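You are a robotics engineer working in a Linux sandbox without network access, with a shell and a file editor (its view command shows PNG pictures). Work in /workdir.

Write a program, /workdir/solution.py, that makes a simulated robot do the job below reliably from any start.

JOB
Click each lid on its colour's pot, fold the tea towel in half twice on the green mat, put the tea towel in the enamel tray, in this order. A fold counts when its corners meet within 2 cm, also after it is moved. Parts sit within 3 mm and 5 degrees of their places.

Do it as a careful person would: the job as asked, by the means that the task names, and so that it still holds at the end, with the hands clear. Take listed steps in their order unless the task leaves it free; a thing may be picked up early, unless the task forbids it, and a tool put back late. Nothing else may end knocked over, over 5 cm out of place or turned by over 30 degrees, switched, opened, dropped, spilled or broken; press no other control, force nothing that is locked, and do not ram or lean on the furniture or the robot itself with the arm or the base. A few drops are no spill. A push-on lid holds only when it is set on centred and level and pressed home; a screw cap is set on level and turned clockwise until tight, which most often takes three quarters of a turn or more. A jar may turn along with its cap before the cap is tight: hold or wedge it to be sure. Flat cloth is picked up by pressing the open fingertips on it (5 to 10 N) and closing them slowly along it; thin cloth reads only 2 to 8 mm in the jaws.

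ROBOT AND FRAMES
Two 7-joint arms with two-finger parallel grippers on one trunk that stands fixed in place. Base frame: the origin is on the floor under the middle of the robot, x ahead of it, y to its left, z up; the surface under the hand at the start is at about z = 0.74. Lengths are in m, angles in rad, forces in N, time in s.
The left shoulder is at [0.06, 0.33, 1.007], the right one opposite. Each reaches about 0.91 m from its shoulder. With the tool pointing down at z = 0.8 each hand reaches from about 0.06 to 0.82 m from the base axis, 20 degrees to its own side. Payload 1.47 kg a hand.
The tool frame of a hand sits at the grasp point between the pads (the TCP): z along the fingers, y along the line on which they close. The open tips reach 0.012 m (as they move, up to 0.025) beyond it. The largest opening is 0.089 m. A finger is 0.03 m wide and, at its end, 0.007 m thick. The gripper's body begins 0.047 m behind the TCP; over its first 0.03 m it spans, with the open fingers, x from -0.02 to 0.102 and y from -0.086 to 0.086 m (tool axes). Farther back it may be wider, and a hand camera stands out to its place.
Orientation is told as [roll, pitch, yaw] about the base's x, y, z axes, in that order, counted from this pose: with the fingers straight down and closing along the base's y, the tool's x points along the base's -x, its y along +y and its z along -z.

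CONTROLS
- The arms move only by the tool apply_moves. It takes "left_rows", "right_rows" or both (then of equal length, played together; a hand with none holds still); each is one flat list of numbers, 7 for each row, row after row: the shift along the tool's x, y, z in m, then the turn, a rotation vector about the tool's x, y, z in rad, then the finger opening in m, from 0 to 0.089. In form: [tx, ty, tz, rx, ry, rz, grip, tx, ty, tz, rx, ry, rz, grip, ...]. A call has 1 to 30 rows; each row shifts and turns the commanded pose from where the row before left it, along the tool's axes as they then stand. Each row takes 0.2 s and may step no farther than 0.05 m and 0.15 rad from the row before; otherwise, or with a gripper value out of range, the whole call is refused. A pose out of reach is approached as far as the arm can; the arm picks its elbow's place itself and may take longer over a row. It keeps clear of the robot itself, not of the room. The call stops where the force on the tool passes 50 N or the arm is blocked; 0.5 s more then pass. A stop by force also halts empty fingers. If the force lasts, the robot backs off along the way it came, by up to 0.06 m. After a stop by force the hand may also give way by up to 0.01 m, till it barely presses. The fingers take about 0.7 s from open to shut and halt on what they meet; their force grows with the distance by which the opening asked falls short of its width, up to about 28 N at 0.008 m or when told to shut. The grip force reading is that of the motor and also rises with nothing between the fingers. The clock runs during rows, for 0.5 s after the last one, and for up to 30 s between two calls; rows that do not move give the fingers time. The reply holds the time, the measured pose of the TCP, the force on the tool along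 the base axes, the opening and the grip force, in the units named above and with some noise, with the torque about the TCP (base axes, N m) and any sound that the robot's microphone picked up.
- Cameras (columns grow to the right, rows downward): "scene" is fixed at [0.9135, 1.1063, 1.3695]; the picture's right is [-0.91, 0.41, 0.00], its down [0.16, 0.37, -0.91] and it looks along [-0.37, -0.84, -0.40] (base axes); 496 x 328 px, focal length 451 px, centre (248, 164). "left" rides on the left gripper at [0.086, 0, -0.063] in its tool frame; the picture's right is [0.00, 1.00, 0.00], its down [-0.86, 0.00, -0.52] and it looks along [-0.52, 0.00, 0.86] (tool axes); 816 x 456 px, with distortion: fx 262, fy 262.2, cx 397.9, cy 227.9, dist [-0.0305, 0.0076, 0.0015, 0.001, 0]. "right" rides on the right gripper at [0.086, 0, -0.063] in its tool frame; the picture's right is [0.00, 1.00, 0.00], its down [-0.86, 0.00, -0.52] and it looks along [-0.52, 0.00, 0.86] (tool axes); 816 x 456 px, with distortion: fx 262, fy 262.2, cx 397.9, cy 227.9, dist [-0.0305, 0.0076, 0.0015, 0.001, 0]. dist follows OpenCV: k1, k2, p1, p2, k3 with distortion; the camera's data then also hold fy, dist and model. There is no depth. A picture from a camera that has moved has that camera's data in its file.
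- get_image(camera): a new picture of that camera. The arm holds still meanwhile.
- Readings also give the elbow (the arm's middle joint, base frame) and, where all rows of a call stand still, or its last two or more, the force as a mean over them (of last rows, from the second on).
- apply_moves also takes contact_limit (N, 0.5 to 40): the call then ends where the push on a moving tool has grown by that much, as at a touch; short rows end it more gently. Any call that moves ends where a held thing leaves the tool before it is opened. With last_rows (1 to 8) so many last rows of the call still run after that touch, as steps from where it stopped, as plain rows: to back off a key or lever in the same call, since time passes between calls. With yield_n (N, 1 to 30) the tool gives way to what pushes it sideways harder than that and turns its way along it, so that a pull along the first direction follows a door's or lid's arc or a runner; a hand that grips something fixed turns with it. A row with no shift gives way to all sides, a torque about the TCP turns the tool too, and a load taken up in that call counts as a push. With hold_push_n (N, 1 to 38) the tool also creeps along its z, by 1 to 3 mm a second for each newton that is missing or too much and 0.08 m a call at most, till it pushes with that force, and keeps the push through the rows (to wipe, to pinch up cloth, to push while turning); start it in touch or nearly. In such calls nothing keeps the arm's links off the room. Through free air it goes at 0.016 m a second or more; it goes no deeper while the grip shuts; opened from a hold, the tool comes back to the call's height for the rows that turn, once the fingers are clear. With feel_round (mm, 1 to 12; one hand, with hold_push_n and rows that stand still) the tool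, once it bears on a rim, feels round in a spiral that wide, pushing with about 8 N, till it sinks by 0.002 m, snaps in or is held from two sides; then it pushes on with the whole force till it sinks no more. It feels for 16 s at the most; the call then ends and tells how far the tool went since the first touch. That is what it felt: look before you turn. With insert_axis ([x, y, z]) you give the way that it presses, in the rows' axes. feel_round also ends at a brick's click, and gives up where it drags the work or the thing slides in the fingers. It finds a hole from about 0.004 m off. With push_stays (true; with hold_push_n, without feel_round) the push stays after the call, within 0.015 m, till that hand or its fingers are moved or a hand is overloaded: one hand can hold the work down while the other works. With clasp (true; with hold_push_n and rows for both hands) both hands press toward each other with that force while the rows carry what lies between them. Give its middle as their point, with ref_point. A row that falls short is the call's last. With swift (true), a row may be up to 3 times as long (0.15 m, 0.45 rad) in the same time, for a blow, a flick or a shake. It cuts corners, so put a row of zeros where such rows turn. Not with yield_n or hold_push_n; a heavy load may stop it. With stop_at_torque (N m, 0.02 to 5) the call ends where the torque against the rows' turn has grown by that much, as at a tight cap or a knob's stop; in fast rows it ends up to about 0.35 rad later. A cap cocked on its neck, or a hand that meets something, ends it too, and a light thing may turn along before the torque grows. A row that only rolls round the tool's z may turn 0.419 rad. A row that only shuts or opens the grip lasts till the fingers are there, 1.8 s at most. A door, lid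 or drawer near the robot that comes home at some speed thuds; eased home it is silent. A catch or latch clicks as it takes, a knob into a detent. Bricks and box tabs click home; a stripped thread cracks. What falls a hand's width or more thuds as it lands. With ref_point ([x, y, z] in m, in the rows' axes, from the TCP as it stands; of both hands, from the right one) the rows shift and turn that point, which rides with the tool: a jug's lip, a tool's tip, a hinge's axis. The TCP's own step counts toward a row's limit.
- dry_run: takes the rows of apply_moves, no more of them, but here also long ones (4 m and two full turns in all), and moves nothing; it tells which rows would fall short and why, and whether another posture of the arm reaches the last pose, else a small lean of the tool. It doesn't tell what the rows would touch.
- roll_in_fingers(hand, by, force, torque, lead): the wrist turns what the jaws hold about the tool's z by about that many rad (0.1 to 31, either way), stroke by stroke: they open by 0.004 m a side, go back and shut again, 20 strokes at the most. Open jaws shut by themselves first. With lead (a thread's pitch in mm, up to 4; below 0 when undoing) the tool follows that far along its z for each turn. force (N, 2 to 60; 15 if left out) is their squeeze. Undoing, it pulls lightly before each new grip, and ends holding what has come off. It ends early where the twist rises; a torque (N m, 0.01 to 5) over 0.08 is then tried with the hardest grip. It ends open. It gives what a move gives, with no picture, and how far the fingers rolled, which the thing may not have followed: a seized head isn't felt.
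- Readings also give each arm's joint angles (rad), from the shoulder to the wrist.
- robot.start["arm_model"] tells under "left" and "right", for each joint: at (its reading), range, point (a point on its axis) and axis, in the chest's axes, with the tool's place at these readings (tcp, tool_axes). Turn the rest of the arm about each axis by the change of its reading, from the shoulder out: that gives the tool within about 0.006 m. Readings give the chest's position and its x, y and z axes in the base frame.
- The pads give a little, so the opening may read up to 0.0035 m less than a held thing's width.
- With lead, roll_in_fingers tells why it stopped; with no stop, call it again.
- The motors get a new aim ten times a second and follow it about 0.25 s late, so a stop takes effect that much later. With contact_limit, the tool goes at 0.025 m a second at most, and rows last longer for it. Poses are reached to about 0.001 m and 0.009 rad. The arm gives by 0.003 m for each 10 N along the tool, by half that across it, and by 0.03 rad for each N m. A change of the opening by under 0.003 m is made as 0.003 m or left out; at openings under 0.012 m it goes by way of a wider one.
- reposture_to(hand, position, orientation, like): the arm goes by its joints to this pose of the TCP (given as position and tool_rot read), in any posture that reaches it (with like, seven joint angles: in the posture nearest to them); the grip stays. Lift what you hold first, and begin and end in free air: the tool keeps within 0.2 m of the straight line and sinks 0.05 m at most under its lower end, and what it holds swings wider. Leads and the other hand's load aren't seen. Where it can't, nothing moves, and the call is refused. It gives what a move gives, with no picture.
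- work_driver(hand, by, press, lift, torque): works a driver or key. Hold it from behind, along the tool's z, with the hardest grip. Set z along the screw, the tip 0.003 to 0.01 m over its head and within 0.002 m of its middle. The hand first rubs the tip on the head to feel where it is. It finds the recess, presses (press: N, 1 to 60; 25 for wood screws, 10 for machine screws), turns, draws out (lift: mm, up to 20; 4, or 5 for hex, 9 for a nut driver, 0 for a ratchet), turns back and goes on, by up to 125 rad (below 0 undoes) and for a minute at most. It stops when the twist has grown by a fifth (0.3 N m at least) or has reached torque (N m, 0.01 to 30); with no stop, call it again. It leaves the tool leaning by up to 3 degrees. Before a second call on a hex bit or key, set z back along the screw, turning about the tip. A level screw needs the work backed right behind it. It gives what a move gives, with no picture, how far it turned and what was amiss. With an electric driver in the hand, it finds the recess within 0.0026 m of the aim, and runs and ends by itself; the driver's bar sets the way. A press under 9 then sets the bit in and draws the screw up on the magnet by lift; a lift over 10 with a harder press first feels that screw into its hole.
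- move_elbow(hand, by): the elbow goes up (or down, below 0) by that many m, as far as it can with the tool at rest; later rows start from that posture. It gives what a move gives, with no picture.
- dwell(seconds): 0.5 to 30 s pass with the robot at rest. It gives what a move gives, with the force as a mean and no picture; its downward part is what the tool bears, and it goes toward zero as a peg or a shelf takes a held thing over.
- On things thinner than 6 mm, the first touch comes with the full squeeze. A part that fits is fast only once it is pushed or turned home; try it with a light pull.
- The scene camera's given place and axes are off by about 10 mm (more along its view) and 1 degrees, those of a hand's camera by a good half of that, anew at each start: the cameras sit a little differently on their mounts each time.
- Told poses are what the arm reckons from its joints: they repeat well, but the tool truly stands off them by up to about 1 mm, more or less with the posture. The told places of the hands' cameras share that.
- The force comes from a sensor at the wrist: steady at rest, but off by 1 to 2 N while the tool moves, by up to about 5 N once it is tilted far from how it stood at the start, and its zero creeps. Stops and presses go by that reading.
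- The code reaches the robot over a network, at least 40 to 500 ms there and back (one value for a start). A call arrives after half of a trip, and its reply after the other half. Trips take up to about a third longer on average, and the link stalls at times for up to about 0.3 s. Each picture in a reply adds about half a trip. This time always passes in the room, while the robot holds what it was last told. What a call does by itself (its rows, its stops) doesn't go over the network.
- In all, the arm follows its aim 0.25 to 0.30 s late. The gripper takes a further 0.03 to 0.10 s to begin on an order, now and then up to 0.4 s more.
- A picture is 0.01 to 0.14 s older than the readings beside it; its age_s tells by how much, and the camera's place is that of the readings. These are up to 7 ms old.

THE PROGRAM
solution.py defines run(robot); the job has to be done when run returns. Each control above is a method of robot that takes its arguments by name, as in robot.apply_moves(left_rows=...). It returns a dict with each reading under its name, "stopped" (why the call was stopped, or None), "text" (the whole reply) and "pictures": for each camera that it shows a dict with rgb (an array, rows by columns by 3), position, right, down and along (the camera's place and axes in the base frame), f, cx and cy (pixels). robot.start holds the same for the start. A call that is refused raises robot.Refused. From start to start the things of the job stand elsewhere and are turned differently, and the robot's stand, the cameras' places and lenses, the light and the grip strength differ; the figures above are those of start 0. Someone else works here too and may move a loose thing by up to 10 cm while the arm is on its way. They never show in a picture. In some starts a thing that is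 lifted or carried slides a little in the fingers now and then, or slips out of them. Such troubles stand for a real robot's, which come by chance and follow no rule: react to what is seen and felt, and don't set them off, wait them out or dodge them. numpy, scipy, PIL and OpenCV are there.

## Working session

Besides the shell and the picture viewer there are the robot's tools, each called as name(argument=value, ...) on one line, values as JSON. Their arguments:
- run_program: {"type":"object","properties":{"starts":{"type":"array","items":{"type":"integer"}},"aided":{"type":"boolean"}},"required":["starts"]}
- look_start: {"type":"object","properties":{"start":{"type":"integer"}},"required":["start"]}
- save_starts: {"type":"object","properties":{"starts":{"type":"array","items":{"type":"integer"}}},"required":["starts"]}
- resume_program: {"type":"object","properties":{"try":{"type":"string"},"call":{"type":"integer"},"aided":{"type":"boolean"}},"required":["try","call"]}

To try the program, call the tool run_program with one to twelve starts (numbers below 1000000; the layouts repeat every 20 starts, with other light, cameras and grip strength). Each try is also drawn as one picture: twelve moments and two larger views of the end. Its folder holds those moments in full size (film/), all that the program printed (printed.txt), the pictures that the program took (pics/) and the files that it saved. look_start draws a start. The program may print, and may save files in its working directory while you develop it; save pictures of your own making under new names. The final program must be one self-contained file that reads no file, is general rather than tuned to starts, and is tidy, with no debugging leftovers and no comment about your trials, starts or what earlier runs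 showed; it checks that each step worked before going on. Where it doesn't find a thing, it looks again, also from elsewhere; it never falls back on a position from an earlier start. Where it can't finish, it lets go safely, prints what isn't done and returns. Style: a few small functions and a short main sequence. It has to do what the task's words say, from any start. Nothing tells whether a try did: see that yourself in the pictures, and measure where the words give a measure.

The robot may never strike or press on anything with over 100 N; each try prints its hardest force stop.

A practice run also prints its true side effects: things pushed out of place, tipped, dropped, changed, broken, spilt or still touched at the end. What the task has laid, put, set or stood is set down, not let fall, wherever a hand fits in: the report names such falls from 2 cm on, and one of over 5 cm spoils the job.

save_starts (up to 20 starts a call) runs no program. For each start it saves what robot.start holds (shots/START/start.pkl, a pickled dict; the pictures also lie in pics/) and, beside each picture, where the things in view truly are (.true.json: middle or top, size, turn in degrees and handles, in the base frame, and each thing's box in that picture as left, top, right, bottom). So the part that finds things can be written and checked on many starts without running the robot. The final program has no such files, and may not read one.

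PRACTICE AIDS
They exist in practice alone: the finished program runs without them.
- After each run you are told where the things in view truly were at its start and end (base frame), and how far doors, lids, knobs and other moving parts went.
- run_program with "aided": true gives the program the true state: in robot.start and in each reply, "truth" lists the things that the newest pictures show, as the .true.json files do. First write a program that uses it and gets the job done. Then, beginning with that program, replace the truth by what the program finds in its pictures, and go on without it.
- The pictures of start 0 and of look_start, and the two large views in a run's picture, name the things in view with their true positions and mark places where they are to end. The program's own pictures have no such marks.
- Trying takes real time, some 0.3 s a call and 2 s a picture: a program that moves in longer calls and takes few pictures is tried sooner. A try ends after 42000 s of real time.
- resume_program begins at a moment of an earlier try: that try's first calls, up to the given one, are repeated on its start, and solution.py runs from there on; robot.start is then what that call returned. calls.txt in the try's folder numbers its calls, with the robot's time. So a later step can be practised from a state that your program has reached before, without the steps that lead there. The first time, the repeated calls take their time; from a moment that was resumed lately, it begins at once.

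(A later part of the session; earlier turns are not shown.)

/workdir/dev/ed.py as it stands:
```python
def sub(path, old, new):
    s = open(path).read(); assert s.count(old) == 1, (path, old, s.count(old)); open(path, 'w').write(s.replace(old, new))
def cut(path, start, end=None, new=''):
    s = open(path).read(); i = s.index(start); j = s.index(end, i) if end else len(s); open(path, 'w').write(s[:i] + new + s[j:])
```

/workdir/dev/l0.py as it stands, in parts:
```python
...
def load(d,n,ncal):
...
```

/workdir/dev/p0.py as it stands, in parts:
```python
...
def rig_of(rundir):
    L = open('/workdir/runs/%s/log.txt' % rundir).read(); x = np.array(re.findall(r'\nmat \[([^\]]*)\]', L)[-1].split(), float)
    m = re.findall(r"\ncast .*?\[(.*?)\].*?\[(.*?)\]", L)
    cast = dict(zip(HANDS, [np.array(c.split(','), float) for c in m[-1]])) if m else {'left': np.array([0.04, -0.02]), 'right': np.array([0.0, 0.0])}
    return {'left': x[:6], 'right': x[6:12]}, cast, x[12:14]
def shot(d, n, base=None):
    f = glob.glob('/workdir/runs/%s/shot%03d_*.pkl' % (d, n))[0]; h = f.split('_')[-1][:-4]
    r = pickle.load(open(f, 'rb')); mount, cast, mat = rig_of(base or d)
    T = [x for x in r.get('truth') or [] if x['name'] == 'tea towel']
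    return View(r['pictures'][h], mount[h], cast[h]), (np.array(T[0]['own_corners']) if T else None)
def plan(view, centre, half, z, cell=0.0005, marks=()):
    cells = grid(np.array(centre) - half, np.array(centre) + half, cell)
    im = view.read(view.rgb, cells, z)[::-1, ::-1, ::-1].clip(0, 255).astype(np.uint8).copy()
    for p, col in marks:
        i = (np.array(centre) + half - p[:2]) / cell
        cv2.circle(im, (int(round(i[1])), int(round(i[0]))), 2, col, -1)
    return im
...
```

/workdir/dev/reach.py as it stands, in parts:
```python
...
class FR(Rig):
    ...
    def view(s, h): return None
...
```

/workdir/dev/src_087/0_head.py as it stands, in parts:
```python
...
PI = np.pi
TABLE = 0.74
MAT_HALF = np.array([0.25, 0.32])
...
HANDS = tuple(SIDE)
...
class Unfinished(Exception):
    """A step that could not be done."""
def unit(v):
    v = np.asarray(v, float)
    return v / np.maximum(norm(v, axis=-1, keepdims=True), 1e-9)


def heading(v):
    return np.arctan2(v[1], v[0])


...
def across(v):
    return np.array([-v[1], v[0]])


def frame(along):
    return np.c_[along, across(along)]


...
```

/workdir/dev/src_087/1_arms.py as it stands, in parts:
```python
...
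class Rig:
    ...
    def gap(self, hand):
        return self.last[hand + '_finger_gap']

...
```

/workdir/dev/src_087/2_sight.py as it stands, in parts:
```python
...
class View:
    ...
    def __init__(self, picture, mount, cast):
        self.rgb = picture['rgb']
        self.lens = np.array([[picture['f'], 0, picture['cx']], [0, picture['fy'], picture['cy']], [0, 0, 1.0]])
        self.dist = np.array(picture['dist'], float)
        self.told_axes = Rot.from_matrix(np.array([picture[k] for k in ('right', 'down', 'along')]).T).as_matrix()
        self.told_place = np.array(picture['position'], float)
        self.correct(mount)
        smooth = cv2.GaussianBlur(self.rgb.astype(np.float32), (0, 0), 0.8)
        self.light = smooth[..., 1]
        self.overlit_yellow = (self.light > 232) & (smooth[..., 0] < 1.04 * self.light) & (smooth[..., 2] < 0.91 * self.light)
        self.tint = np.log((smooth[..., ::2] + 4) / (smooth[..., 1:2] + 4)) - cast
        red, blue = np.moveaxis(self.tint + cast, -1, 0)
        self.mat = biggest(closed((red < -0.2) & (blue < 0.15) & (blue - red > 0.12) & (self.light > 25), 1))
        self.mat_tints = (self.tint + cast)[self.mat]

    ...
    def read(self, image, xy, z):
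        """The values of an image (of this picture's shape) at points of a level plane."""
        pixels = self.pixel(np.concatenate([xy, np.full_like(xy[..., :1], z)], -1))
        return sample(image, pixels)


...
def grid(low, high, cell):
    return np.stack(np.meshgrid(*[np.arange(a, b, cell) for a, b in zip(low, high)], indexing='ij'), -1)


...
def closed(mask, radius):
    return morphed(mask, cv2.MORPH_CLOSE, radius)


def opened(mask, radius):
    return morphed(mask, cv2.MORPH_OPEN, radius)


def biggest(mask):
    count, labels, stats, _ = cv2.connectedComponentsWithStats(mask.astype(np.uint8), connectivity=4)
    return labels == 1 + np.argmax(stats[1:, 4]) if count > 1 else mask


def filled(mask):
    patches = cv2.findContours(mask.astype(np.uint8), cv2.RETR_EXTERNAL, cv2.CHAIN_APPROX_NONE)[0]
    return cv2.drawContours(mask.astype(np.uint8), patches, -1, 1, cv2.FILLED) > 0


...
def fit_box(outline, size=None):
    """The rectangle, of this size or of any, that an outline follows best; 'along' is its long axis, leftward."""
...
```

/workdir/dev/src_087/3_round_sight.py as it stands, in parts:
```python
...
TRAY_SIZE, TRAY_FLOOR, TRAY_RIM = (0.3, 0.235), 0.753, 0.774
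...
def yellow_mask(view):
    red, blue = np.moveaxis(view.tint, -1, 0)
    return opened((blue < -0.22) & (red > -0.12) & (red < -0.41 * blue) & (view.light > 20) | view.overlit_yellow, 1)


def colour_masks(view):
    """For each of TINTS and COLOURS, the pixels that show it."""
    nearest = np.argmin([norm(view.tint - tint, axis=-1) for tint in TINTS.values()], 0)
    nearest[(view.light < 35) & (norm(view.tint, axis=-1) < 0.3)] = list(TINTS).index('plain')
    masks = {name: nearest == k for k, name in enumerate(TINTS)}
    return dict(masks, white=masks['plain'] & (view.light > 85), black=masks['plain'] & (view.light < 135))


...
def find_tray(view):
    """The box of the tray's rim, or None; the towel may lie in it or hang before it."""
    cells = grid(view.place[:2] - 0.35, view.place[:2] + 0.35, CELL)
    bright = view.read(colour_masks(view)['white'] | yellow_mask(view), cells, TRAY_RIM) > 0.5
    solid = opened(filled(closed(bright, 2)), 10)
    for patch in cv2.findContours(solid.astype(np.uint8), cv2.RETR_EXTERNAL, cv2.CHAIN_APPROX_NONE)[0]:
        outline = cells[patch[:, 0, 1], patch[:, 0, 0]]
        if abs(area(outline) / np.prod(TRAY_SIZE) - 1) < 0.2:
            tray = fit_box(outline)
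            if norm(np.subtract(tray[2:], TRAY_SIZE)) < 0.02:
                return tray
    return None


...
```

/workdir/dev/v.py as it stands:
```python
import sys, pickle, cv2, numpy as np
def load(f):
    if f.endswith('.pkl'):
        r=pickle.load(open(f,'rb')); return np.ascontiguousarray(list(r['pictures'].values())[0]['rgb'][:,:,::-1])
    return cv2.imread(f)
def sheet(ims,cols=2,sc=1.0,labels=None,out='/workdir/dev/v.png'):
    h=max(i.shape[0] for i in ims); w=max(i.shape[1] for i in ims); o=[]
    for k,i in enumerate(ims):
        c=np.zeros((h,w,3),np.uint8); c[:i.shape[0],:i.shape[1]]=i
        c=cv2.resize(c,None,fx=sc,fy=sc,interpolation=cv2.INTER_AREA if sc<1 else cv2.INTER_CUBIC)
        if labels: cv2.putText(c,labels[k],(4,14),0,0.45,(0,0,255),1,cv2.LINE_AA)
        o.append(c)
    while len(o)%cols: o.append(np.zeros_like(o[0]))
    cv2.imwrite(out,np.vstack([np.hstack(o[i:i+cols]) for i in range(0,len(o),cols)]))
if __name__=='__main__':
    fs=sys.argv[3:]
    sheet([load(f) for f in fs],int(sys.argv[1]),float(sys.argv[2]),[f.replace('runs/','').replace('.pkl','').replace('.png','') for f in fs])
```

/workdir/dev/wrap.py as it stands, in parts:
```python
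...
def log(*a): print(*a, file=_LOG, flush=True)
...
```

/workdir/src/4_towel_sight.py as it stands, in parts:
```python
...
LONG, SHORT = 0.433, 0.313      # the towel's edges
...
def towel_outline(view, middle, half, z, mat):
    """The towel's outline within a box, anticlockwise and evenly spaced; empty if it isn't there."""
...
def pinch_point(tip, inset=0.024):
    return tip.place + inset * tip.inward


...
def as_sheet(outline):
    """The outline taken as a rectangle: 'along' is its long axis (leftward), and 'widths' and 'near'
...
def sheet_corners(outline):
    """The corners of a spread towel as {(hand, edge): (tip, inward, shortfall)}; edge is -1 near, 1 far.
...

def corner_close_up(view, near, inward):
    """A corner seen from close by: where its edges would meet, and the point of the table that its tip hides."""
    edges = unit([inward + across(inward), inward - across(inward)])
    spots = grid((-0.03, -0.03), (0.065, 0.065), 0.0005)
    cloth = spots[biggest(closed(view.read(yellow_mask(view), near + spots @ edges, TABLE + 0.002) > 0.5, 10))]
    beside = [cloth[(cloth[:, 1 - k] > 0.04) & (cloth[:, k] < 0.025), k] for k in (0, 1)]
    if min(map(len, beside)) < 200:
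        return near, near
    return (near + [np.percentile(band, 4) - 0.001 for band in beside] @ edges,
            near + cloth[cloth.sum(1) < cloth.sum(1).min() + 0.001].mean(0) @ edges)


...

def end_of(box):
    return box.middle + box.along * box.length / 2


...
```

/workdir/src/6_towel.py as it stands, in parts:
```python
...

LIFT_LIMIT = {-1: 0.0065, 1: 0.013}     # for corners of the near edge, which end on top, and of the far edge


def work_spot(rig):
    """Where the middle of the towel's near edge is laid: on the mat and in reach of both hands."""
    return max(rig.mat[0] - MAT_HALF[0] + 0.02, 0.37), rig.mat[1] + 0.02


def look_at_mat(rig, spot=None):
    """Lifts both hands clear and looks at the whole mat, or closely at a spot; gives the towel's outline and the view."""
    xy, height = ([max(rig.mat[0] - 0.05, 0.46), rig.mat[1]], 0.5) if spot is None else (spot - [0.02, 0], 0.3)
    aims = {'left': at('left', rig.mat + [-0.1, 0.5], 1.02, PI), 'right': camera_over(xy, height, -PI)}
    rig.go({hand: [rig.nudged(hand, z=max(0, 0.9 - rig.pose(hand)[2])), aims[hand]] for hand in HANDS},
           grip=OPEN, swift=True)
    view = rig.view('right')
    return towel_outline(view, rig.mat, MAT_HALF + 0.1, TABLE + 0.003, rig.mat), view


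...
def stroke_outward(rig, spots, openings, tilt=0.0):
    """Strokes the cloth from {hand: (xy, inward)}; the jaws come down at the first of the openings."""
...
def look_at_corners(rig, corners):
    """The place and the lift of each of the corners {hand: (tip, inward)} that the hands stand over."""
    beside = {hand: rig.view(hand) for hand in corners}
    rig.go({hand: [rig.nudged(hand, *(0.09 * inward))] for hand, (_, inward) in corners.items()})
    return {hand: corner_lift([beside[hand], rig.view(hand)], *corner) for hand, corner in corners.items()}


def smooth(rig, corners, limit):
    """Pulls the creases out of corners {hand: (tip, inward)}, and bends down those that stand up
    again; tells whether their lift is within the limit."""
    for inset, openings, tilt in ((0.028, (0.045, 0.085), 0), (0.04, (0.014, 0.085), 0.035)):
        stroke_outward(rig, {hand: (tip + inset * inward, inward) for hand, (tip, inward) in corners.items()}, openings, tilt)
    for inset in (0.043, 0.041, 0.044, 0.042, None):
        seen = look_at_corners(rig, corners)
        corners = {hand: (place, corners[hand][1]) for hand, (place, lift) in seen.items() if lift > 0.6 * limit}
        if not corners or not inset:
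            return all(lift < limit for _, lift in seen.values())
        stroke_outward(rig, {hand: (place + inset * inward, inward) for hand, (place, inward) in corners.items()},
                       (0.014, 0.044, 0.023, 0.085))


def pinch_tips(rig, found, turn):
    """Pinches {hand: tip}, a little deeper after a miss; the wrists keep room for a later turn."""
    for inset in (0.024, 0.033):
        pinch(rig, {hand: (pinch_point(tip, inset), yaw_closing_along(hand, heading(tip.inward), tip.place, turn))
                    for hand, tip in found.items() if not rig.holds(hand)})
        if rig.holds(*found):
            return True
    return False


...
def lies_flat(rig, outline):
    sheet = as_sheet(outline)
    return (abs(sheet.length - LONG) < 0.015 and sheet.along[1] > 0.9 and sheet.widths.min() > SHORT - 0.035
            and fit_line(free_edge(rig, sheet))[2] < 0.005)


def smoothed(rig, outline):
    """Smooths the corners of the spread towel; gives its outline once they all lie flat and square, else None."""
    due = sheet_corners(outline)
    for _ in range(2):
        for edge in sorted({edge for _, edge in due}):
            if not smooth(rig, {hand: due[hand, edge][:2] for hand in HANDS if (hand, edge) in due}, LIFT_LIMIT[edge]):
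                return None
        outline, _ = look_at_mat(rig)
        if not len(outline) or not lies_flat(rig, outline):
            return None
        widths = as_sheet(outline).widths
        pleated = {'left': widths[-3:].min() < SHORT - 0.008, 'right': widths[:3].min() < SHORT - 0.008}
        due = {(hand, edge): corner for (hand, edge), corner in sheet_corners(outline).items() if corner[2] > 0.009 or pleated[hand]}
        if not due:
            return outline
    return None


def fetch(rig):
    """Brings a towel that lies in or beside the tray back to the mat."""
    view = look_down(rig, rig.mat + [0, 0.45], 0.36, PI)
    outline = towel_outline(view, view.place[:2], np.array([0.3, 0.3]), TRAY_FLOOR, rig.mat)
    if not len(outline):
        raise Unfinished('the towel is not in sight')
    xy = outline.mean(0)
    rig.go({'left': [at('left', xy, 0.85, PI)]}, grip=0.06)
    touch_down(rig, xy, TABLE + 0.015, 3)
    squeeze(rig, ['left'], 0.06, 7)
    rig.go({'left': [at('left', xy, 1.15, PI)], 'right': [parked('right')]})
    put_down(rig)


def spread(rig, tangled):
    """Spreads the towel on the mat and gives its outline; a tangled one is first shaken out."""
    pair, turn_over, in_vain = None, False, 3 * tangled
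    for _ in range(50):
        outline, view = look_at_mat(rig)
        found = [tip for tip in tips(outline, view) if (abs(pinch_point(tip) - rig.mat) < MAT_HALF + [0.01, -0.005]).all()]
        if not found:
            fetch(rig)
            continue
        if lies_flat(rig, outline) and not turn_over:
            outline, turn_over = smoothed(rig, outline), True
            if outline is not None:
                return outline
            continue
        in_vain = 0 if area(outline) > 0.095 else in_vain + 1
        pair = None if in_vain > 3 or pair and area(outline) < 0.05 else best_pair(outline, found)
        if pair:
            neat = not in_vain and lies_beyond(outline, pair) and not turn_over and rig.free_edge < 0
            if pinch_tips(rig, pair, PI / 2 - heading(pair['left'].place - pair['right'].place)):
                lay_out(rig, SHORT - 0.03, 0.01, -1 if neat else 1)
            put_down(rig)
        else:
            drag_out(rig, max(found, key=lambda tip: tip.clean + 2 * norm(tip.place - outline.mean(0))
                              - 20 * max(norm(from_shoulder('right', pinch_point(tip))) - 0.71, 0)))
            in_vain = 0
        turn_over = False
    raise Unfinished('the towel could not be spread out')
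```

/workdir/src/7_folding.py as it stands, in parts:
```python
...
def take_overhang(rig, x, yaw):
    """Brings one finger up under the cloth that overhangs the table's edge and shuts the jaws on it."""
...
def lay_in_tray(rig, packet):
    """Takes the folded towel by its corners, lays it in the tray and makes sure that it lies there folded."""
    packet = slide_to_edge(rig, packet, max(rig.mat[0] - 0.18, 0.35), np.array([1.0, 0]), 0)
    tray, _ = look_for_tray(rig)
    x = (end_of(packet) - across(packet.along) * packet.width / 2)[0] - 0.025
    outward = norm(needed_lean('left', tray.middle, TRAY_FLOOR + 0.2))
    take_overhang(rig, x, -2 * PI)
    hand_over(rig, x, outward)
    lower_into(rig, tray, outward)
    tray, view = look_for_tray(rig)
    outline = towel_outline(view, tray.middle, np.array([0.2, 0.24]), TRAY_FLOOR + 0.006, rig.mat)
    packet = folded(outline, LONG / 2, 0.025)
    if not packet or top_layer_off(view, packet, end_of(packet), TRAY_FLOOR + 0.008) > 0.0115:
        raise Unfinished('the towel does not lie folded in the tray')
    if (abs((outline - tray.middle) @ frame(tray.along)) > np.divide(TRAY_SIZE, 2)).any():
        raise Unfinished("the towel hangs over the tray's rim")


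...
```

View /workdir/dev/v.png

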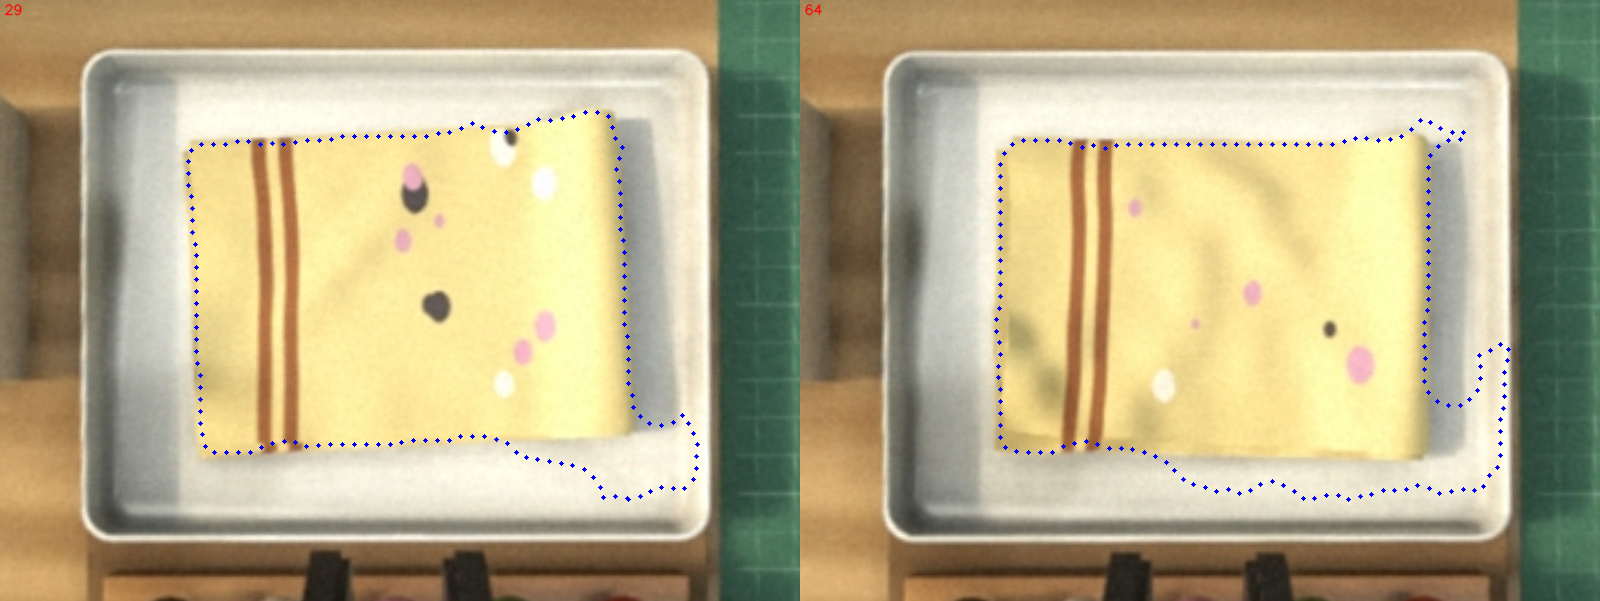

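```bash
cd /workdir; cat > /tmp/a.py <<'E'
exec(open('/workdir/dev/p0.py').read())
for dd in sorted(glob.glob('/workdir/runs/07[67]_*')+glob.glob('/workdir/runs/08[378]_*')):
    d=dd.split('/')[-1]; L=open(dd+'/log.txt').read().split('\n')
    for i,l in enumerate(L):
        if l.startswith('< lower_into'):
            s=[x for x in L[i:] if 'shot' in x]
            if not s: continue
            n=int(re.search(r'shot(\d+)',s[0]).group(1)); v,C=shot(d,n); mat=rig_of(d)[2]; tray=find_tray(v)
            if tray is None: print(d,'no tray'); continue
            cells=tray.middle+grid((-0.135,-0.1),(0.135,0.1),0.002)@frame(tray.along).T
            sm=cv2.GaussianBlur(v.rgb.astype(np.float32),(0,0),0.8)
            c=v.read(sm,cells,0.759); t=v.read(v.tint,cells,0.759)
            o=cells-tray.middle; inner=(abs(o[...,0])<0.05)&(o[...,1]<0.02)&(o[...,1]>-0.085); outer=abs(o[...,0])>0.092
            f=lambda m,p: np.percentile(t[m][:,1],p)
            print(d,'cast',rig_of(d)[1]['left'],'cloth',np.median(c[inner],0).astype(int),'blue tint %.2f %.2f'%(f(inner,50),f(inner,90)),'| tray',np.median(c[outer],0).astype(int),'%.2f %.2f'%(f(outer,3),f(outer,50)), 'minB/G %.2f'%np.percentile(c[outer][:,2]/c[outer][:,1],3))
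E
python3 /tmp/a.py; grep -n "shot05[0-5]\|shot04[0-9]\|^[<>] [sl]" runs/088_start236/log.txt | sed -n 1,200p | cut -c1-200 | awk -F: '$1>200 && $1<420' | tail -70
```

```text
076_start141 cast [ 0.03 -0.01] cloth [ 222  202  142] blue tint -0.33 -0.32 | tray [ 213  209  203] -0.03 -0.02 minB/G 0.96
076_start142 cast [-0.07  0.05] cloth [ 199  194  144] blue tint -0.34 -0.27 | tray [ 188  201  204] -0.05 -0.03 minB/G 1.00
076_start143 cast [ 0.01 -0.02] cloth [ 228  212  148] blue tint -0.33 -0.32 | tray [ 213  213  205] -0.04 -0.02 minB/G 0.94
076_start145 cast [-0.    0.02] cloth [ 254  252  186] blue tint -0.32 -0.25 | tray [ 253  253  253] -0.05 -0.02 minB/G 0.97
076_start147 cast [-0.03  0.07] cloth [ 211  202  155] blue tint -0.33 -0.29 | tray [ 198  205  214] -0.03 -0.03 minB/G 1.04
076_start148 cast [ 0.02 -0.04] cloth [ 240  224  156] blue tint -0.31 -0.29 | tray [ 225  224  211] -0.03 -0.01 minB/G 0.93
076_start151 cast [-0.02  0.01] cloth [ 213  203  146] blue tint -0.34 -0.32 | tray [ 201  206  203] -0.06 -0.02 minB/G 0.96
076_start154 cast [ 0.    0.01] cloth [ 219  201  145] blue tint -0.33 -0.32 | tray [ 204  204  200] -0.39 -0.02 minB/G 0.68
076_start157 cast [ 0.07 -0.05] cloth [ 225  195  131] blue tint -0.34 -0.32 | tray [ 214  203  188] -0.03 -0.02 minB/G 0.92
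077_start160 cast [ 0.04 -0.06] cloth [ 254  254  197] blue tint -0.18 -0.04 | tray [ 253  252  231] -0.02 0.01 minB/G 0.92
077_start161 cast [ 0.02 -0.04] cloth [ 247  229  158] blue tint -0.32 -0.31 | tray [ 224  223  211] -0.03 -0.01 minB/G 0.93
077_start162 cast [ 0.03 -0.03] cloth [ 198  177  124] blue tint -0.32 -0.26 | tray [ 189  182  175] -0.03 -0.01 minB/G 0.94
077_start163 cast [ 0.03 -0.03] cloth [ 254  254  184] blue tint -0.29 -0.21 | tray [ 254  254  248] -0.04 0.00 minB/G 0.94
077_start165 cast [-0.02  0.04] cloth [ 222  212  158] blue tint -0.33 -0.32 | tray [ 214  219  222] -0.05 -0.03 minB/G 0.99
077_start166 cast [ 0.04 -0.02] cloth [ 217  193  134] blue tint -0.33 -0.28 | tray [ 210  204  194] -0.04 -0.02 minB/G 0.94
077_start169 cast [ 0.03 -0.01] cloth [ 228  205  144] blue tint -0.34 -0.32 | tray [ 220  214  206] -0.04 -0.02 minB/G 0.95
077_start171 cast [-0.04  0.01] cloth [ 205  194  140] blue tint -0.33 -0.28 | tray [ 194  201  199] -0.04 -0.03 minB/G 0.97
077_start174 cast [ 0.01 -0.04] cloth [ 231  211  144] blue tint -0.33 -0.27 | tray [ 218  218  204] -0.26 -0.02 minB/G 0.73
077_start177 cast [ 0.05 -0.09] cloth [ 240  206  133] blue tint -0.33 -0.27 | tray [ 231  215  192] -0.04 -0.02 minB/G 0.87
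077_start178 cast [ 0.01 -0.01] cloth [ 229  212  149] blue tint -0.33 -0.28 | tray [ 219  219  211] -0.03 -0.02 minB/G 0.95
083_start180 cast [ 0.01 -0.03] cloth [ 231  212  146] blue tint -0.34 -0.20 | tray [ 215  215  203] -0.05 -0.03 minB/G 0.93
083_start183 cast [-0.01 -0.01] cloth [ 235  219  155] blue tint -0.33 -0.27 | tray [ 216  220  212] -0.04 -0.03 minB/G 0.95
083_start186 cast [-0.01  0.05] cloth [ 249  234  176] blue tint -0.32 -0.30 | tray [ 244  246  250] -0.05 -0.04 minB/G 1.00
083_start194 cast [ 0.   -0.03] cloth [ 204  194  137] blue tint -0.31 -0.29 | tray [ 189  191  184] -0.02 -0.01 minB/G 0.95
083_start197 cast [ 0.02 -0.02] cloth [ 254  236  165] blue tint -0.33 -0.30 | tray [ 253  246  232] -0.31 -0.02 minB/G 0.71
087_start200 cast [-0.01  0.06] cloth [ 231  217  163] blue tint -0.33 -0.32 | tray [ 221  223  227] -0.06 -0.04 minB/G 1.00
087_start201 cast [ 0.01 -0.02] cloth [ 224  204  143] blue tint -0.33 -0.32 | tray [ 209  207  202] -0.03 -0.01 minB/G 0.95
087_start202 cast [-0.01 -0.  ] cloth [ 230  215  153] blue tint -0.33 -0.27 | tray [ 219  221  216] -0.09 -0.02 minB/G 0.91
087_start203 cast [ 0.05 -0.07] cloth [ 223  201  135] blue tint -0.32 -0.31 | tray [ 214  208  193] -0.01 -0.01 minB/G 0.92
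087_start205 cast [-0.04  0.04] cloth [ 232  226  169] blue tint -0.33 -0.32 | tray [ 214  225  230] -0.03 -0.02 minB/G 1.01
087_start206 cast [-0.06 -0.01] cloth [ 200  195  136] blue tint -0.34 -0.32 | tray [ 183  195  188] -0.03 -0.02 minB/G 0.95
087_start207 cast [ 0.01  0.05] cloth [ 218  201  152] blue tint -0.33 -0.32 | tray [ 209  209  215] -0.04 -0.03 minB/G 1.02
087_start211 cast [-0.1   0.08] cloth [ 207  209  160] blue tint -0.35 -0.28 | tray [ 192  211  221] -0.12 -0.04 minB/G 0.97
087_start211 cast [-0.1   0.08] cloth [ 195  197  152] blue tint -0.34 -0.33 | tray [ 181  199  208] -0.06 -0.04 minB/G 1.03
087_start214 cast [ 0.04 -0.02] cloth [ 202  181  128] blue tint -0.32 -0.31 | tray [ 189  184  178] -0.03 -0.01 minB/G 0.96
087_start217 cast [ 0.03 -0.05] cloth [ 196  178  122] blue tint -0.32 -0.26 | tray [ 199  196  183] -0.17 -0.02 minB/G 0.80
088_start224 cast [ 0.02 -0.03] cloth [ 254  254  196] blue tint -0.23 -0.21 | tray [ 254  254  254] -0.04 0.03 minB/G 0.94
088_start228 cast [ 0.05 -0.04] cloth [ 220  194  131] blue tint -0.34 -0.28 | tray [ 191  184  172] -0.13 -0.02 minB/G 0.84
088_start229 cast [ 0.04 -0.04] cloth [ 242  221  154] blue tint -0.32 -0.20 | tray [ 206  199  185] -0.06 -0.03 minB/G 0.91
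088_start230 cast [ 0.01 -0.01] cloth [ 236  220  156] blue tint -0.33 -0.27 | tray [ 229  229  223] -0.06 -0.02 minB/G 0.93
088_start231 cast [ 0.02  0.  ] cloth [ 237  218  155] blue tint -0.33 -0.32 | tray [ 230  227  222] -0.04 -0.02 minB/G 0.96
088_start232 cast [ 0.01 -0.01] cloth [ 254  244  175] blue tint -0.32 -0.22 | tray [ 241  239  231] -0.05 -0.02 minB/G 0.94
088_start233 cast [ 0.02 -0.01] cloth [ 246  224  156] blue tint -0.34 -0.28 | tray [ 235  230  220] -0.29 -0.03 minB/G 0.73
088_start234 cast [ 0.01 -0.02] cloth [ 236  218  152] blue tint -0.33 -0.32 | tray [ 226  225  215] -0.03 -0.02 minB/G 0.95
088_start235 cast [ 0.06 -0.03] cloth [ 222  193  132] blue tint -0.34 -0.33 | tray [ 206  196  186] -0.03 -0.02 minB/G 0.94
088_start238 cast [ 0.03 -0.07] cloth [ 254  238  161] blue tint -0.31 -0.23 | tray [ 245  241  222] -0.09 -0.01 minB/G 0.85
088_start238 cast [ 0.03 -0.07] cloth [ 253  235  159] blue tint -0.31 -0.28 | tray [ 240  235  214] -0.04 -0.01 minB/G 0.89
088_start239 cast [ 0.02 -0.  ] cloth [ 239  222  162] blue tint -0.31 -0.30 | tray [ 232  228  223] -0.04 -0.02 minB/G 0.96
245:< smooth False
246:< smoothed None
256:> lay_out 0.2830, 0.0100, 1
262:< lay_out True
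272:> lay_out 0.2830, 0.0100, -1
278:< lay_out True
281:> smoothed <(746, 2)>
282:> smooth {left: ([0.3859, 0.0598], [0.7097, -0.7045]), right: ([0.3745, -0.3623], [0.7045, 0.7097])}, 0.0065
304:  #195 shot040_left [[0.672, -0.347, 0.741], [0.649, 0.068, 0.759], [0.37, 0.079, 0.741], [0.357, -0.344, 0.742]] open 0.96 d [315, 279, 416, 423, 522, 505]
306:  #197 shot041_left [[0.672, -0.347, 0.741], [0.649, 0.068, 0.759], [0.37, 0.079, 0.741], [0.357, -0.344, 0.742]] open 0.96 d [315, 279, 416, 423, 522, 505]
313:  #202 shot042_left [[0.659, -0.32, 0.741], [0.626, 0.092, 0.759], [0.35, 0.1, 0.741], [0.344, -0.323, 0.742]] open 0.95 d [315, 276, 413, 423, 521, 502]
315:  #204 shot043_left [[0.659, -0.32, 0.741], [0.626, 0.092, 0.759], [0.35, 0.1, 0.741], [0.344, -0.323, 0.742]] open 0.95 d [315, 276, 413, 423, 521, 502]
322:  #209 shot044_left [[0.626, -0.266, 0.741], [0.583, 0.14, 0.759], [0.304, 0.145, 0.741], [0.312, -0.28, 0.742]] open 0.95 d [314, 279, 408, 425, 522, 500]
324:  #211 shot045_left [[0.626, -0.266, 0.741], [0.583, 0.14, 0.759], [0.304, 0.145, 0.741], [0.312, -0.28, 0.742]] open 0.95 d [314, 279, 408, 425, 522, 500]
327:< smooth True
328:> smooth {left: ([0.6711, 0.0671], [-0.7045, -0.7097]), right: ([0.6839, -0.3717], [-0.7097, 0.7045])}, 0.0130
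337:  #220 shot046_left [[0.626, -0.266, 0.741], [0.583, 0.14, 0.759], [0.304, 0.145, 0.741], [0.312, -0.28, 0.742]] open 0.95 d [314, 279, 408, 425, 522, 500]
338:  #221 shot047_right [[0.626, -0.266, 0.741], [0.583, 0.14, 0.759], [0.304, 0.145, 0.741], [0.312, -0.28, 0.742]] open 0.95 d [314, 279, 408, 425, 522, 500]
340:  #223 shot048_left [[0.626, -0.266, 0.741], [0.583, 0.14, 0.759], [0.304, 0.145, 0.741], [0.312, -0.28, 0.742]] open 0.95 d [314, 279, 408, 425, 522, 500]
343:  #224 shot049_right [[0.626, -0.266, 0.741], [0.583, 0.14, 0.759], [0.304, 0.145, 0.741], [0.312, -0.28, 0.742]] open 0.95 d [314, 279, 408, 425, 522, 500]
346:< smooth True
348:  #226 shot050_right [[0.626, -0.266, 0.741], [0.583, 0.14, 0.759], [0.304, 0.145, 0.741], [0.312, -0.28, 0.742]] open 0.95 d [314, 279, 408, 425, 522, 500]
349:> smooth {left: ([0.295, 0.1427], [0.7369, -0.676])}, 0.0065
358:  #235 shot051_left [[0.626, -0.266, 0.741], [0.583, 0.141, 0.759], [0.301, 0.144, 0.741], [0.312, -0.28, 0.742]] open 0.95 d [314, 282, 409, 424, 523, 500]
360:  #237 shot052_left [[0.626, -0.266, 0.741], [0.583, 0.141, 0.759], [0.301, 0.144, 0.741], [0.312, -0.28, 0.742]] open 0.95 d [314, 282, 409, 424, 523, 500]
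367:  #242 shot053_left [[0.613, -0.25, 0.741], [0.567, 0.147, 0.758], [0.291, 0.158, 0.741], [0.299, -0.266, 0.742]] open 0.94 d [314, 276, 400, 424, 519, 492]
369:  #244 shot054_left [[0.613, -0.25, 0.741], [0.567, 0.147, 0.758], [0.291, 0.158, 0.741], [0.299, -0.266, 0.742]] open 0.94 d [314, 276, 400, 424, 519, 492]
372:< smooth True
373:> smooth {left: ([0.5883, 0.1482], [-0.676, -0.7369])}, 0.0130
382:  #253 shot055_left [[0.613, -0.25, 0.741], [0.575, 0.161, 0.752], [0.291, 0.158, 0.741], [0.299, -0.266, 0.742]] open 0.95 d [314, 284, 412, 424, 519, 508]
387:< smooth True
390:< smoothed None
400:> lay_out 0.2830, 0.0100, 1
406:< lay_out True
416:> lay_out 0.2830, 0.0100, -1
```

```bash
cd /workdir; cat > /tmp/a.py <<'E'
import glob,re,numpy as np
def C(l):
    m=re.search(r' C(\[\[.*\]\])',l); return np.array(eval(m.group(1)),float)
def mx(c,k=3): return max(np.linalg.norm((a-b)[:k]) for a in c for b in c)
for dd in sorted(glob.glob('/workdir/runs/08[378]_*')):
    L=open(dd+'/log.txt').read().split('\n'); s=''
    for i,l in enumerate(L):
        if l.startswith('< take_overhang'):
            g=re.search(r'gap (\S+)',L[i-1]).group(1); s+=' take %s'%g
            if '-6.28' in [x for x in L[:i] if x.startswith('> take_over')][-1]: s+=' (%d/%d)'%(mx(C(L[i-1])),mx(C(L[i-1]),2))
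        if l.startswith('< lower_into'): s+=' T %d |'%mx(C(L[i-1]))
    print(dd[-12:],s)
E
python3 /tmp/a.py
```

```text
083_start180  take 0.0027 take 0.0060 (9/8) T 21 |
083_start181 
083_start182 
083_start183  take 0.0027 take 0.0048 (15/9) T 16 |
083_start185 
083_start186  take 0.0027 take 0.0043 (9/5) T 10 |
083_start187 
083_start189 
083_start191  take 0.0032
083_start194  take 0.0029 take 0.0047 (16/15) T 15 |
083_start197  take 0.0029 take 0.0059 (16/11) T 28 |
083_start198 
087_start200  take 0.0029 take 0.0048 (9/9) T 10 |
087_start201  take 0.0027 take 0.0044 (8/7) T 12 |
087_start202  take 0.0029 take 0.0044 (14/10) T 16 |
087_start203  take 0.0028 take 0.0059 (7/6) T 18 |
087_start205  take 0.0028 take 0.0043 (13/8) T 14 |
087_start206  take 0.0029 take 0.0048 (8/5) T 10 |
087_start207  take 0.0028 take 0.0028 take 0.0044 (18/12) T 15 |
087_start209  take 0.0028
087_start211  take 0.0029 take 0.0064 (9/7) T 11 | take 0.0029 take 0.0092 (24/14) T 24 |
087_start214  take 0.0029 take 0.0047 (6/6) T 12 |
087_start217  take 0.0029 take 0.0029 take 0.0047 (11/11) T 12 |
087_start218 
088_start224  take 0.0030 take 0.0044 (14/14) T 13 |
088_start228  take 0.0028 take 0.0043 (13/9) T 15 |
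088_start229  take 0.0029 take 0.0044 (10/9) T 12 |
088_start230  take 0.0027 take 0.0061 (12/5) T 9 |
088_start231  take 0.0028 take 0.0064 (13/7) T 13 |
088_start232  take 0.0029 take 0.0047 (11/7) T 10 |
088_start233  take 0.0029 take 0.0044 (15/15) T 11 |
088_start234  take 0.0029 take 0.0043 (7/7) T 16 |
088_start235  take 0.0029 take 0.0043 (10/7) T 15 |
088_start236  take 0.0028
088_start238  take 0.0029 take 0.0044 (11/7) T 11 | take 0.0029 take 0.0068 (32/25) T 33 |
088_start239  take 0.0027 take 0.0048 (7/4) T 11 |
```

```bash
cd /workdir; cp -r src dev/src_088; cat > /tmp/e.py <<'E'
import sys; sys.path.insert(0,'/workdir/dev')
from ed import sub, cut
f='src/2_sight.py'
cut(f,"        self.overlit_yellow =","        self.mat = biggest",'''        self.tint = np.log((smooth[..., ::2] + 4) / (smooth[..., 1:2] + 4)) - cast
        red, blue = np.moveaxis(self.tint + cast, -1, 0)
        self.overlit_yellow = (self.light > 248) & (red < 0.04) & (np.maximum(blue, self.tint[..., 1] + 0.02) < -0.09)
''')
f='src/3_round_sight.py'
sub(f,"    solid = opened(filled(closed(bright, 2)), 10)\n    for patch in cv2.findContours(solid.astype(np.uint8),",
"    broad = cv2.morphologyEx(filled(closed(bright, 2)).astype(np.uint8), cv2.MORPH_OPEN, np.ones((83, 11), np.uint8))\n    for patch in cv2.findContours(broad,")
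f='src/4_towel_sight.py'
cut(f,'def corner_close_up','def end_of','''def askew(outline):
    """The corners of a spread towel that fall short of their place or have a pleat beside them."""
    widths = as_sheet(outline).widths
    pleated = {'left': widths[-3:].min() < SHORT - 0.008, 'right': widths[:3].min() < SHORT - 0.008}
    return {(hand, edge) for (hand, edge), corner in sheet_corners(outline).items() if corner[2] > 0.009 or pleated[hand]}


def corner_lift(views, near, inward):
    """Where a corner's edges would meet and how high its tip stands, from two close views; None if it isn't there."""
    edges = unit([inward + across(inward), inward - across(inward)])
    spots = grid((-0.06, -0.06), (0.065, 0.065), 0.0005)
    cloths = [spots[biggest(closed(view.read(yellow_mask(view), near + spots @ edges, TABLE + 0.002) > 0.5, 10))] for view in views]
    beside = [np.sort(cloth[cloth[:, 1 - k] > 0.04, k]) for cloth in cloths for k in (0, 1)]
    if min(map(len, beside)) < 200 or min(cloth.min() for cloth in cloths) < -0.059:
        return None
    seen = np.array([near + cloth[cloth.sum(1) < cloth.sum(1).min() + 0.001].mean(0) @ edges for cloth in cloths])
    slopes = np.array([(tip - view.place[:2]) / (view.place[2] - TABLE) for view, tip in zip(views, seen)])
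    return near + [band[100] - 0.001 for band in beside[:2]] @ edges, (seen[1] - seen[0]) @ inward / ((slopes[1] - slopes[0]) @ inward)


''')
f='src/6_towel.py'
cut(f,"LIFT_LIMIT =","def work_spot",'')
sub(f,"def look_at_mat(",'''def workable(rig, xy):
    """Whether the fingers can work at this point: on the mat and clear of the paint set's board."""
    return (abs(xy - rig.mat + [0, 0.02]) < MAT_HALF + [0.015, -0.025]).all()


def look_at_mat(''')
cut(f,'def smooth(','def pinch_tips','''def smooth(rig, corners, edge):
    """Pulls the creases out of an edge's corners {hand: (tip, inward)}, and bends down those that
    stand up again; tells whether they lie flat. The far left one has more play: both folds close over it."""
    pull = (0.028, (0.045, 0.085), 0), (0.04, (0.014, 0.085), 0.035)
    for strokes in (pull, *([(inset, (0.014, 0.044, 0.023, 0.085), 0)] for inset in (0.043, 0.041, 0.044))):
        if not all(workable(rig, tip) for tip, _ in corners.values()):
            break
        for inset, openings, tilt in strokes:
            stroke_outward(rig, {hand: (tip + inset * inward, inward) for hand, (tip, inward) in corners.items()}, openings, tilt)
        seen = look_at_corners(rig, corners)
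        if not all(seen.values()):
            break
        corners = {hand: (place, corners[hand][1]) for hand, (place, lift) in seen.items()
                   if lift > (0.012 if (hand, edge) == ('left', 1) else 0.0065)}
        if not corners:
            return True
    return False


''')
cut(f,'def smoothed(','def fetch','''def smoothed(rig, outline):
    """Smooths the corners of the spread towel; gives its outline once they all lie flat and square, else None."""
    for edge, every in ((-1, True), (1, True), (-1, False), (1, False)):
        due = {hand: sheet_corners(outline)[hand, edge][:2] for hand in HANDS if every or (hand, edge) in askew(outline)}
        if due:
            outline = look_at_mat(rig)[0] if smooth(rig, due, edge) else []
            if not len(outline) or not lies_flat(rig, outline):
                return None
    return None if askew(outline) else outline


''')
sub(f,"if (abs(pinch_point(tip) - rig.mat) < MAT_HALF + [0.01, -0.005]).all()]","if workable(rig, pinch_point(tip))]")
f='src/7_folding.py'
sub(f,"    take_overhang(rig, x, -2 * PI)\n","    take_overhang(rig, x, -2 * PI)\n    if rig.gap('right') > 0.0066:\n        raise Unfinished('the corners of the folded towel are bunched up')\n")
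E
python3 /tmp/e.py; cat > /tmp/a.py <<'E'
exec(open('/workdir/dev/p0.py').read())
for dd in sorted(glob.glob('/workdir/runs/07[67]_*')+glob.glob('/workdir/runs/08[378]_*')):
    d=dd.split('/')[-1]; L=open(dd+'/log.txt').read().split('\n'); s=''
    for i,l in enumerate(L):
        if l.startswith('< find_tray'):
            n=int(re.search(r'shot(\d+)',[x for x in L[:i] if 'shot' in x][-1]).group(1)); v,C=shot(d,n); mat=rig_of(d)[2]; tray=find_tray(v)
            r=pickle.load(open(glob.glob(dd+'/shot%03d*'%n)[0],'rb')); t=[x for x in r['truth'] if x['name']=='enamel tray' and 'top' in x][0]
            if tray is None: s+=' NONE'; continue
            s+=' [%s %.1f %s]'%(((tray.middle-t['top'][:2])*1e3).round().astype(int), np.degrees(heading(tray.along))-180-t.get('turn',t.get('yaw',-90)),np.round(np.array(tray[2:])*1e3).astype(int))
            if C is not None and C[:,1].mean()>mat[1]+0.3:
                o=towel_outline(v, tray.middle, np.array([0.2, 0.24]), TRAY_FLOOR + 0.006, mat); b=fit_box(o)
                s+=' box %d %d w %d true %d'%(b.length*1e3,b.width*1e3,abs(as_sheet(o).widths-SHORT/2).max()*1e3,1e3*max(norm(a-b) for a in C for b in C))
    if s: print(d,s)
print(t)
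E
python3 /tmp/a.py
```

```text
076_start141  [[ 1  1] -0.0 [ 300  234]] NONE [[ 1  1] -0.1 [ 298  232]] box 209 156 w 6 true 19
076_start142  [[-2 -3] -0.4 [ 298  235]] NONE [[-1 -5] -0.5 [ 301  237]] box 215 159 w 5 true 29
076_start143  [[ 0 -2] -0.0 [ 298  234]] NONE [[ 0 -1] -0.0 [ 296  233]] box 209 156 w 4 true 20
076_start145  [[-2  2] 0.2 [ 300  234]] NONE [[-2  1] 0.3 [ 300  235]] box 212 149 w 19 true 39
076_start147  [[-3 -1] 0.1 [ 296  232]] NONE [[-1  0] 0.1 [ 298  234]] box 211 156 w 5 true 22
076_start148  [[-2  0] 0.1 [ 298  233]] NONE [[-2 -1] 0.2 [ 298  233]] box 208 155 w 10 true 24
076_start151  [[-1 -1] 0.0 [ 296  232]] NONE [[-2 -3] 0.2 [ 300  234]] box 213 151 w 14 true 30
076_start154  [[-2  1] 0.4 [ 300  234]] NONE [[-2  1] 0.2 [ 301  234]] box 212 149 w 18 true 32
076_start157  [[ 1  1] -0.0 [ 298  234]] NONE [[ 0  1] -0.2 [ 300  235]] box 218 143 w 25 true 30
077_start160  [[-1  1] -0.0 [ 300  234]] NONE [[-2  1] -0.0 [ 300  234]] box 212 153 w 134 true 10
077_start161  [[ 1 -1] 0.0 [ 298  234]] NONE [[ 1 -3] 0.1 [ 302  234]] box 205 151 w 25 true 21
077_start162  [[-2 -2] 0.0 [ 298  232]] NONE [[-1 -3] 0.1 [ 296  232]] box 208 160 w 8 true 25
077_start163  [[-2  0] 0.1 [ 302  233]] NONE [[-2  0] 0.0 [ 302  234]] box 204 155 w 12 true 15
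077_start165  [[ 0  0] 0.0 [ 300  234]] NONE [[ 0  0] 0.1 [ 300  234]] box 213 155 w 5 true 20
077_start166  [[-1  0] 0.1 [ 302  236]] NONE [[-2  1] 0.1 [ 302  234]] box 214 129 w 40 true 11
077_start169  [[ 0  1] 0.1 [ 300  235]] NONE [[ 0  1] 0.0 [ 300  234]] box 217 152 w 8 true 38
077_start171  [[ 1 -1] -0.1 [ 296  230]] NONE [[ 0 -2] -0.0 [ 294  230]] box 211 154 w 9 true 24
077_start174  [[ 0 -2] 0.0 [ 296  230]] NONE [[ 1 -4] 0.0 [ 298  232]] box 212 147 w 43 true 7
077_start177  [[ 4  0] 0.0 [ 300  234]] NONE [[ 4  0] 0.1 [ 300  235]] box 214 158 w 5 true 11
077_start178  [[ 0  0] 0.1 [ 300  234]] NONE [[ 0  1] -0.0 [ 298  234]] box 213 154 w 4 true 11
083_start180  [[-1  0] 0.1 [ 298  233]] NONE [[-1  0] 0.1 [ 296  234]] box 211 154 w 6 true 21
083_start183  [[-3  1] 0.1 [ 298  233]] NONE [[-2  2] 0.1 [ 298  233]] box 208 156 w 9 true 16
083_start186  [[-1 -2] 0.2 [ 300  235]] NONE [[-2 -1] 0.0 [ 298  234]] box 210 152 w 6 true 10
083_start194  [[-1  1] 0.0 [ 298  234]] NONE [[-2  2] -0.0 [ 298  232]] box 210 154 w 8 true 15
083_start197  [[ 0 -2] 0.0 [ 296  232]] NONE [[-1 -1] 0.1 [ 296  232]] box 203 163 w 48 true 28
087_start200  [[-2  0] 0.2 [ 298  235]] [[-2  0] 0.0 [ 300  234]] box 213 154 w 5 true 10
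087_start201  [[ 0 -2] 0.0 [ 298  234]] [[ 0 -2] 0.2 [ 298  233]] box 213 151 w 6 true 12
087_start202  [[-1  0] 0.0 [ 298  234]] [[-1  1] -0.0 [ 298  234]] box 215 154 w 5 true 16
087_start203  [[ 1 -2] 0.0 [ 296  232]] [[ 1 -2] 0.1 [ 296  233]] box 211 152 w 7 true 18
087_start205  [[ 2  0] -0.0 [ 298  234]] [[ 2  0] -0.0 [ 300  234]] box 213 155 w 3 true 14
087_start206  [[ 0 -2] 0.0 [ 296  232]] [[ 0 -3] 0.0 [ 298  232]] box 211 155 w 17 true 10
087_start207  [[ 1 -1] -0.1 [ 296  233]] [[ 1 -1] -0.0 [ 298  232]] box 214 154 w 6 true 15
087_start211  [[ 0  1] -0.0 [ 300  236]] [[ 0 -1] -0.0 [ 304  234]] box 213 152 w 13 true 11 [[ 0  1] 0.0 [ 300  235]] [[ 0 -2] -0.0 [ 304  236]] box 214 157 w 3 true 24
087_start214  [[ 0  2] 0.0 [ 300  234]] [[ 0 -3] -0.2 [ 300  235]] box 214 155 w 5 true 12
087_start217  [[-1  0] 0.1 [ 300  234]] [[-1 -1] 0.0 [ 300  234]] box 214 152 w 7 true 12
088_start224  NONE [[ 1 -2] -0.0 [ 294  232]] box 212 153 w 7 true 13
088_start228  [[ 0 -2] -0.0 [ 292  230]] [[-1 -2] -0.0 [ 294  230]] box 212 153 w 7 true 15
088_start229  [[-2 -1] -0.1 [ 296  232]] [[-1 -2] 0.0 [ 296  232]] box 211 153 w 8 true 12
088_start230  [[ 2 -2] -0.2 [ 300  235]] [[ 1 -1] -0.0 [ 300  234]] box 212 155 w 4 true 9
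088_start231  [[ 0 -2] -0.1 [ 300  234]] [[ 0 -2] -0.0 [ 300  234]] box 213 154 w 6 true 13
088_start232  [[ 0  2] -0.0 [ 298  234]] [[ 1  2] 0.0 [ 298  233]] box 213 153 w 9 true 10
088_start233  [[-1  0] 0.0 [ 296  232]] [[-1  0] 0.1 [ 298  232]] box 215 154 w 4 true 11
088_start234  [[-1 -1] 0.2 [ 296  232]] [[ 0 -8] 0.1 [ 302  235]] box 214 157 w 9 true 16
088_start235  [[-2 -1] -0.2 [ 302  237]] [[-2 -1] -0.0 [ 302  236]] box 215 155 w 9 true 15
088_start236  [[ 0 -3] 0.0 [ 294  234]] [[ 0 -3] -0.1 [ 294  234]] [[-1 -3] -1.0 [ 292  232]]
088_start238  [[-3 -1] -0.0 [ 300  234]] [[-2 -1] 0.0 [ 300  234]] box 214 153 w 7 true 11 [[-3 -1] 0.0 [ 300  234]] [[-2 -2] 0.1 [ 300  233]] box 213 154 w 8 true 33
088_start239  [[-1  2] -0.4 [ 298  234]] [[-1  0] -0.3 [ 300  235]] box 214 155 w 4 true 11
{'name': 'enamel tray', 'top': [0.55, 0.27, 0.753], 'size': [0.29, 0.224], 'yaw': -90.0}
```

```bash
cd /workdir; cat > /tmp/a.py <<'E'
exec(open('/workdir/dev/p0.py').read())
ims=[];labs=[]
for d,k in (('088_start224',0),('088_start224',-1),('077_start160',-1),('087_start206',-1)):
    L=open('/workdir/runs/%s/log.txt'%d).read().split('\n')
    i=[i for i,l in enumerate(L) if l.startswith('< find_tray')][k]
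    n=int(re.search(r'shot(\d+)',[x for x in L[:i] if 'shot' in x][-1]).group(1)); v,C=shot(d,n); mat=rig_of(d)[2]; c=mat+[0.05,0.49]
    o=towel_outline(v, c, np.array([0.2, 0.24]), TRAY_FLOOR + 0.006, mat)
    half=np.array([0.18,0.26])
    ims.append(plan(v,c,half,0.759,0.001,[(p,(255,0,0)) for p in o[::3]])); labs.append(d)
    cells=grid(c-half,c+half,0.001)
    m=np.stack([v.read(x,cells,0.759)*255 for x in (colour_masks(v)['white'],yellow_mask(v),v.overlit_yellow)],-1)[::-1,::-1].astype(np.uint8)
    ims.append(m); labs.append('')
sheet(ims,4,0.75,labs)
E
python3 /tmp/a.py
```

```text
(no output)
```

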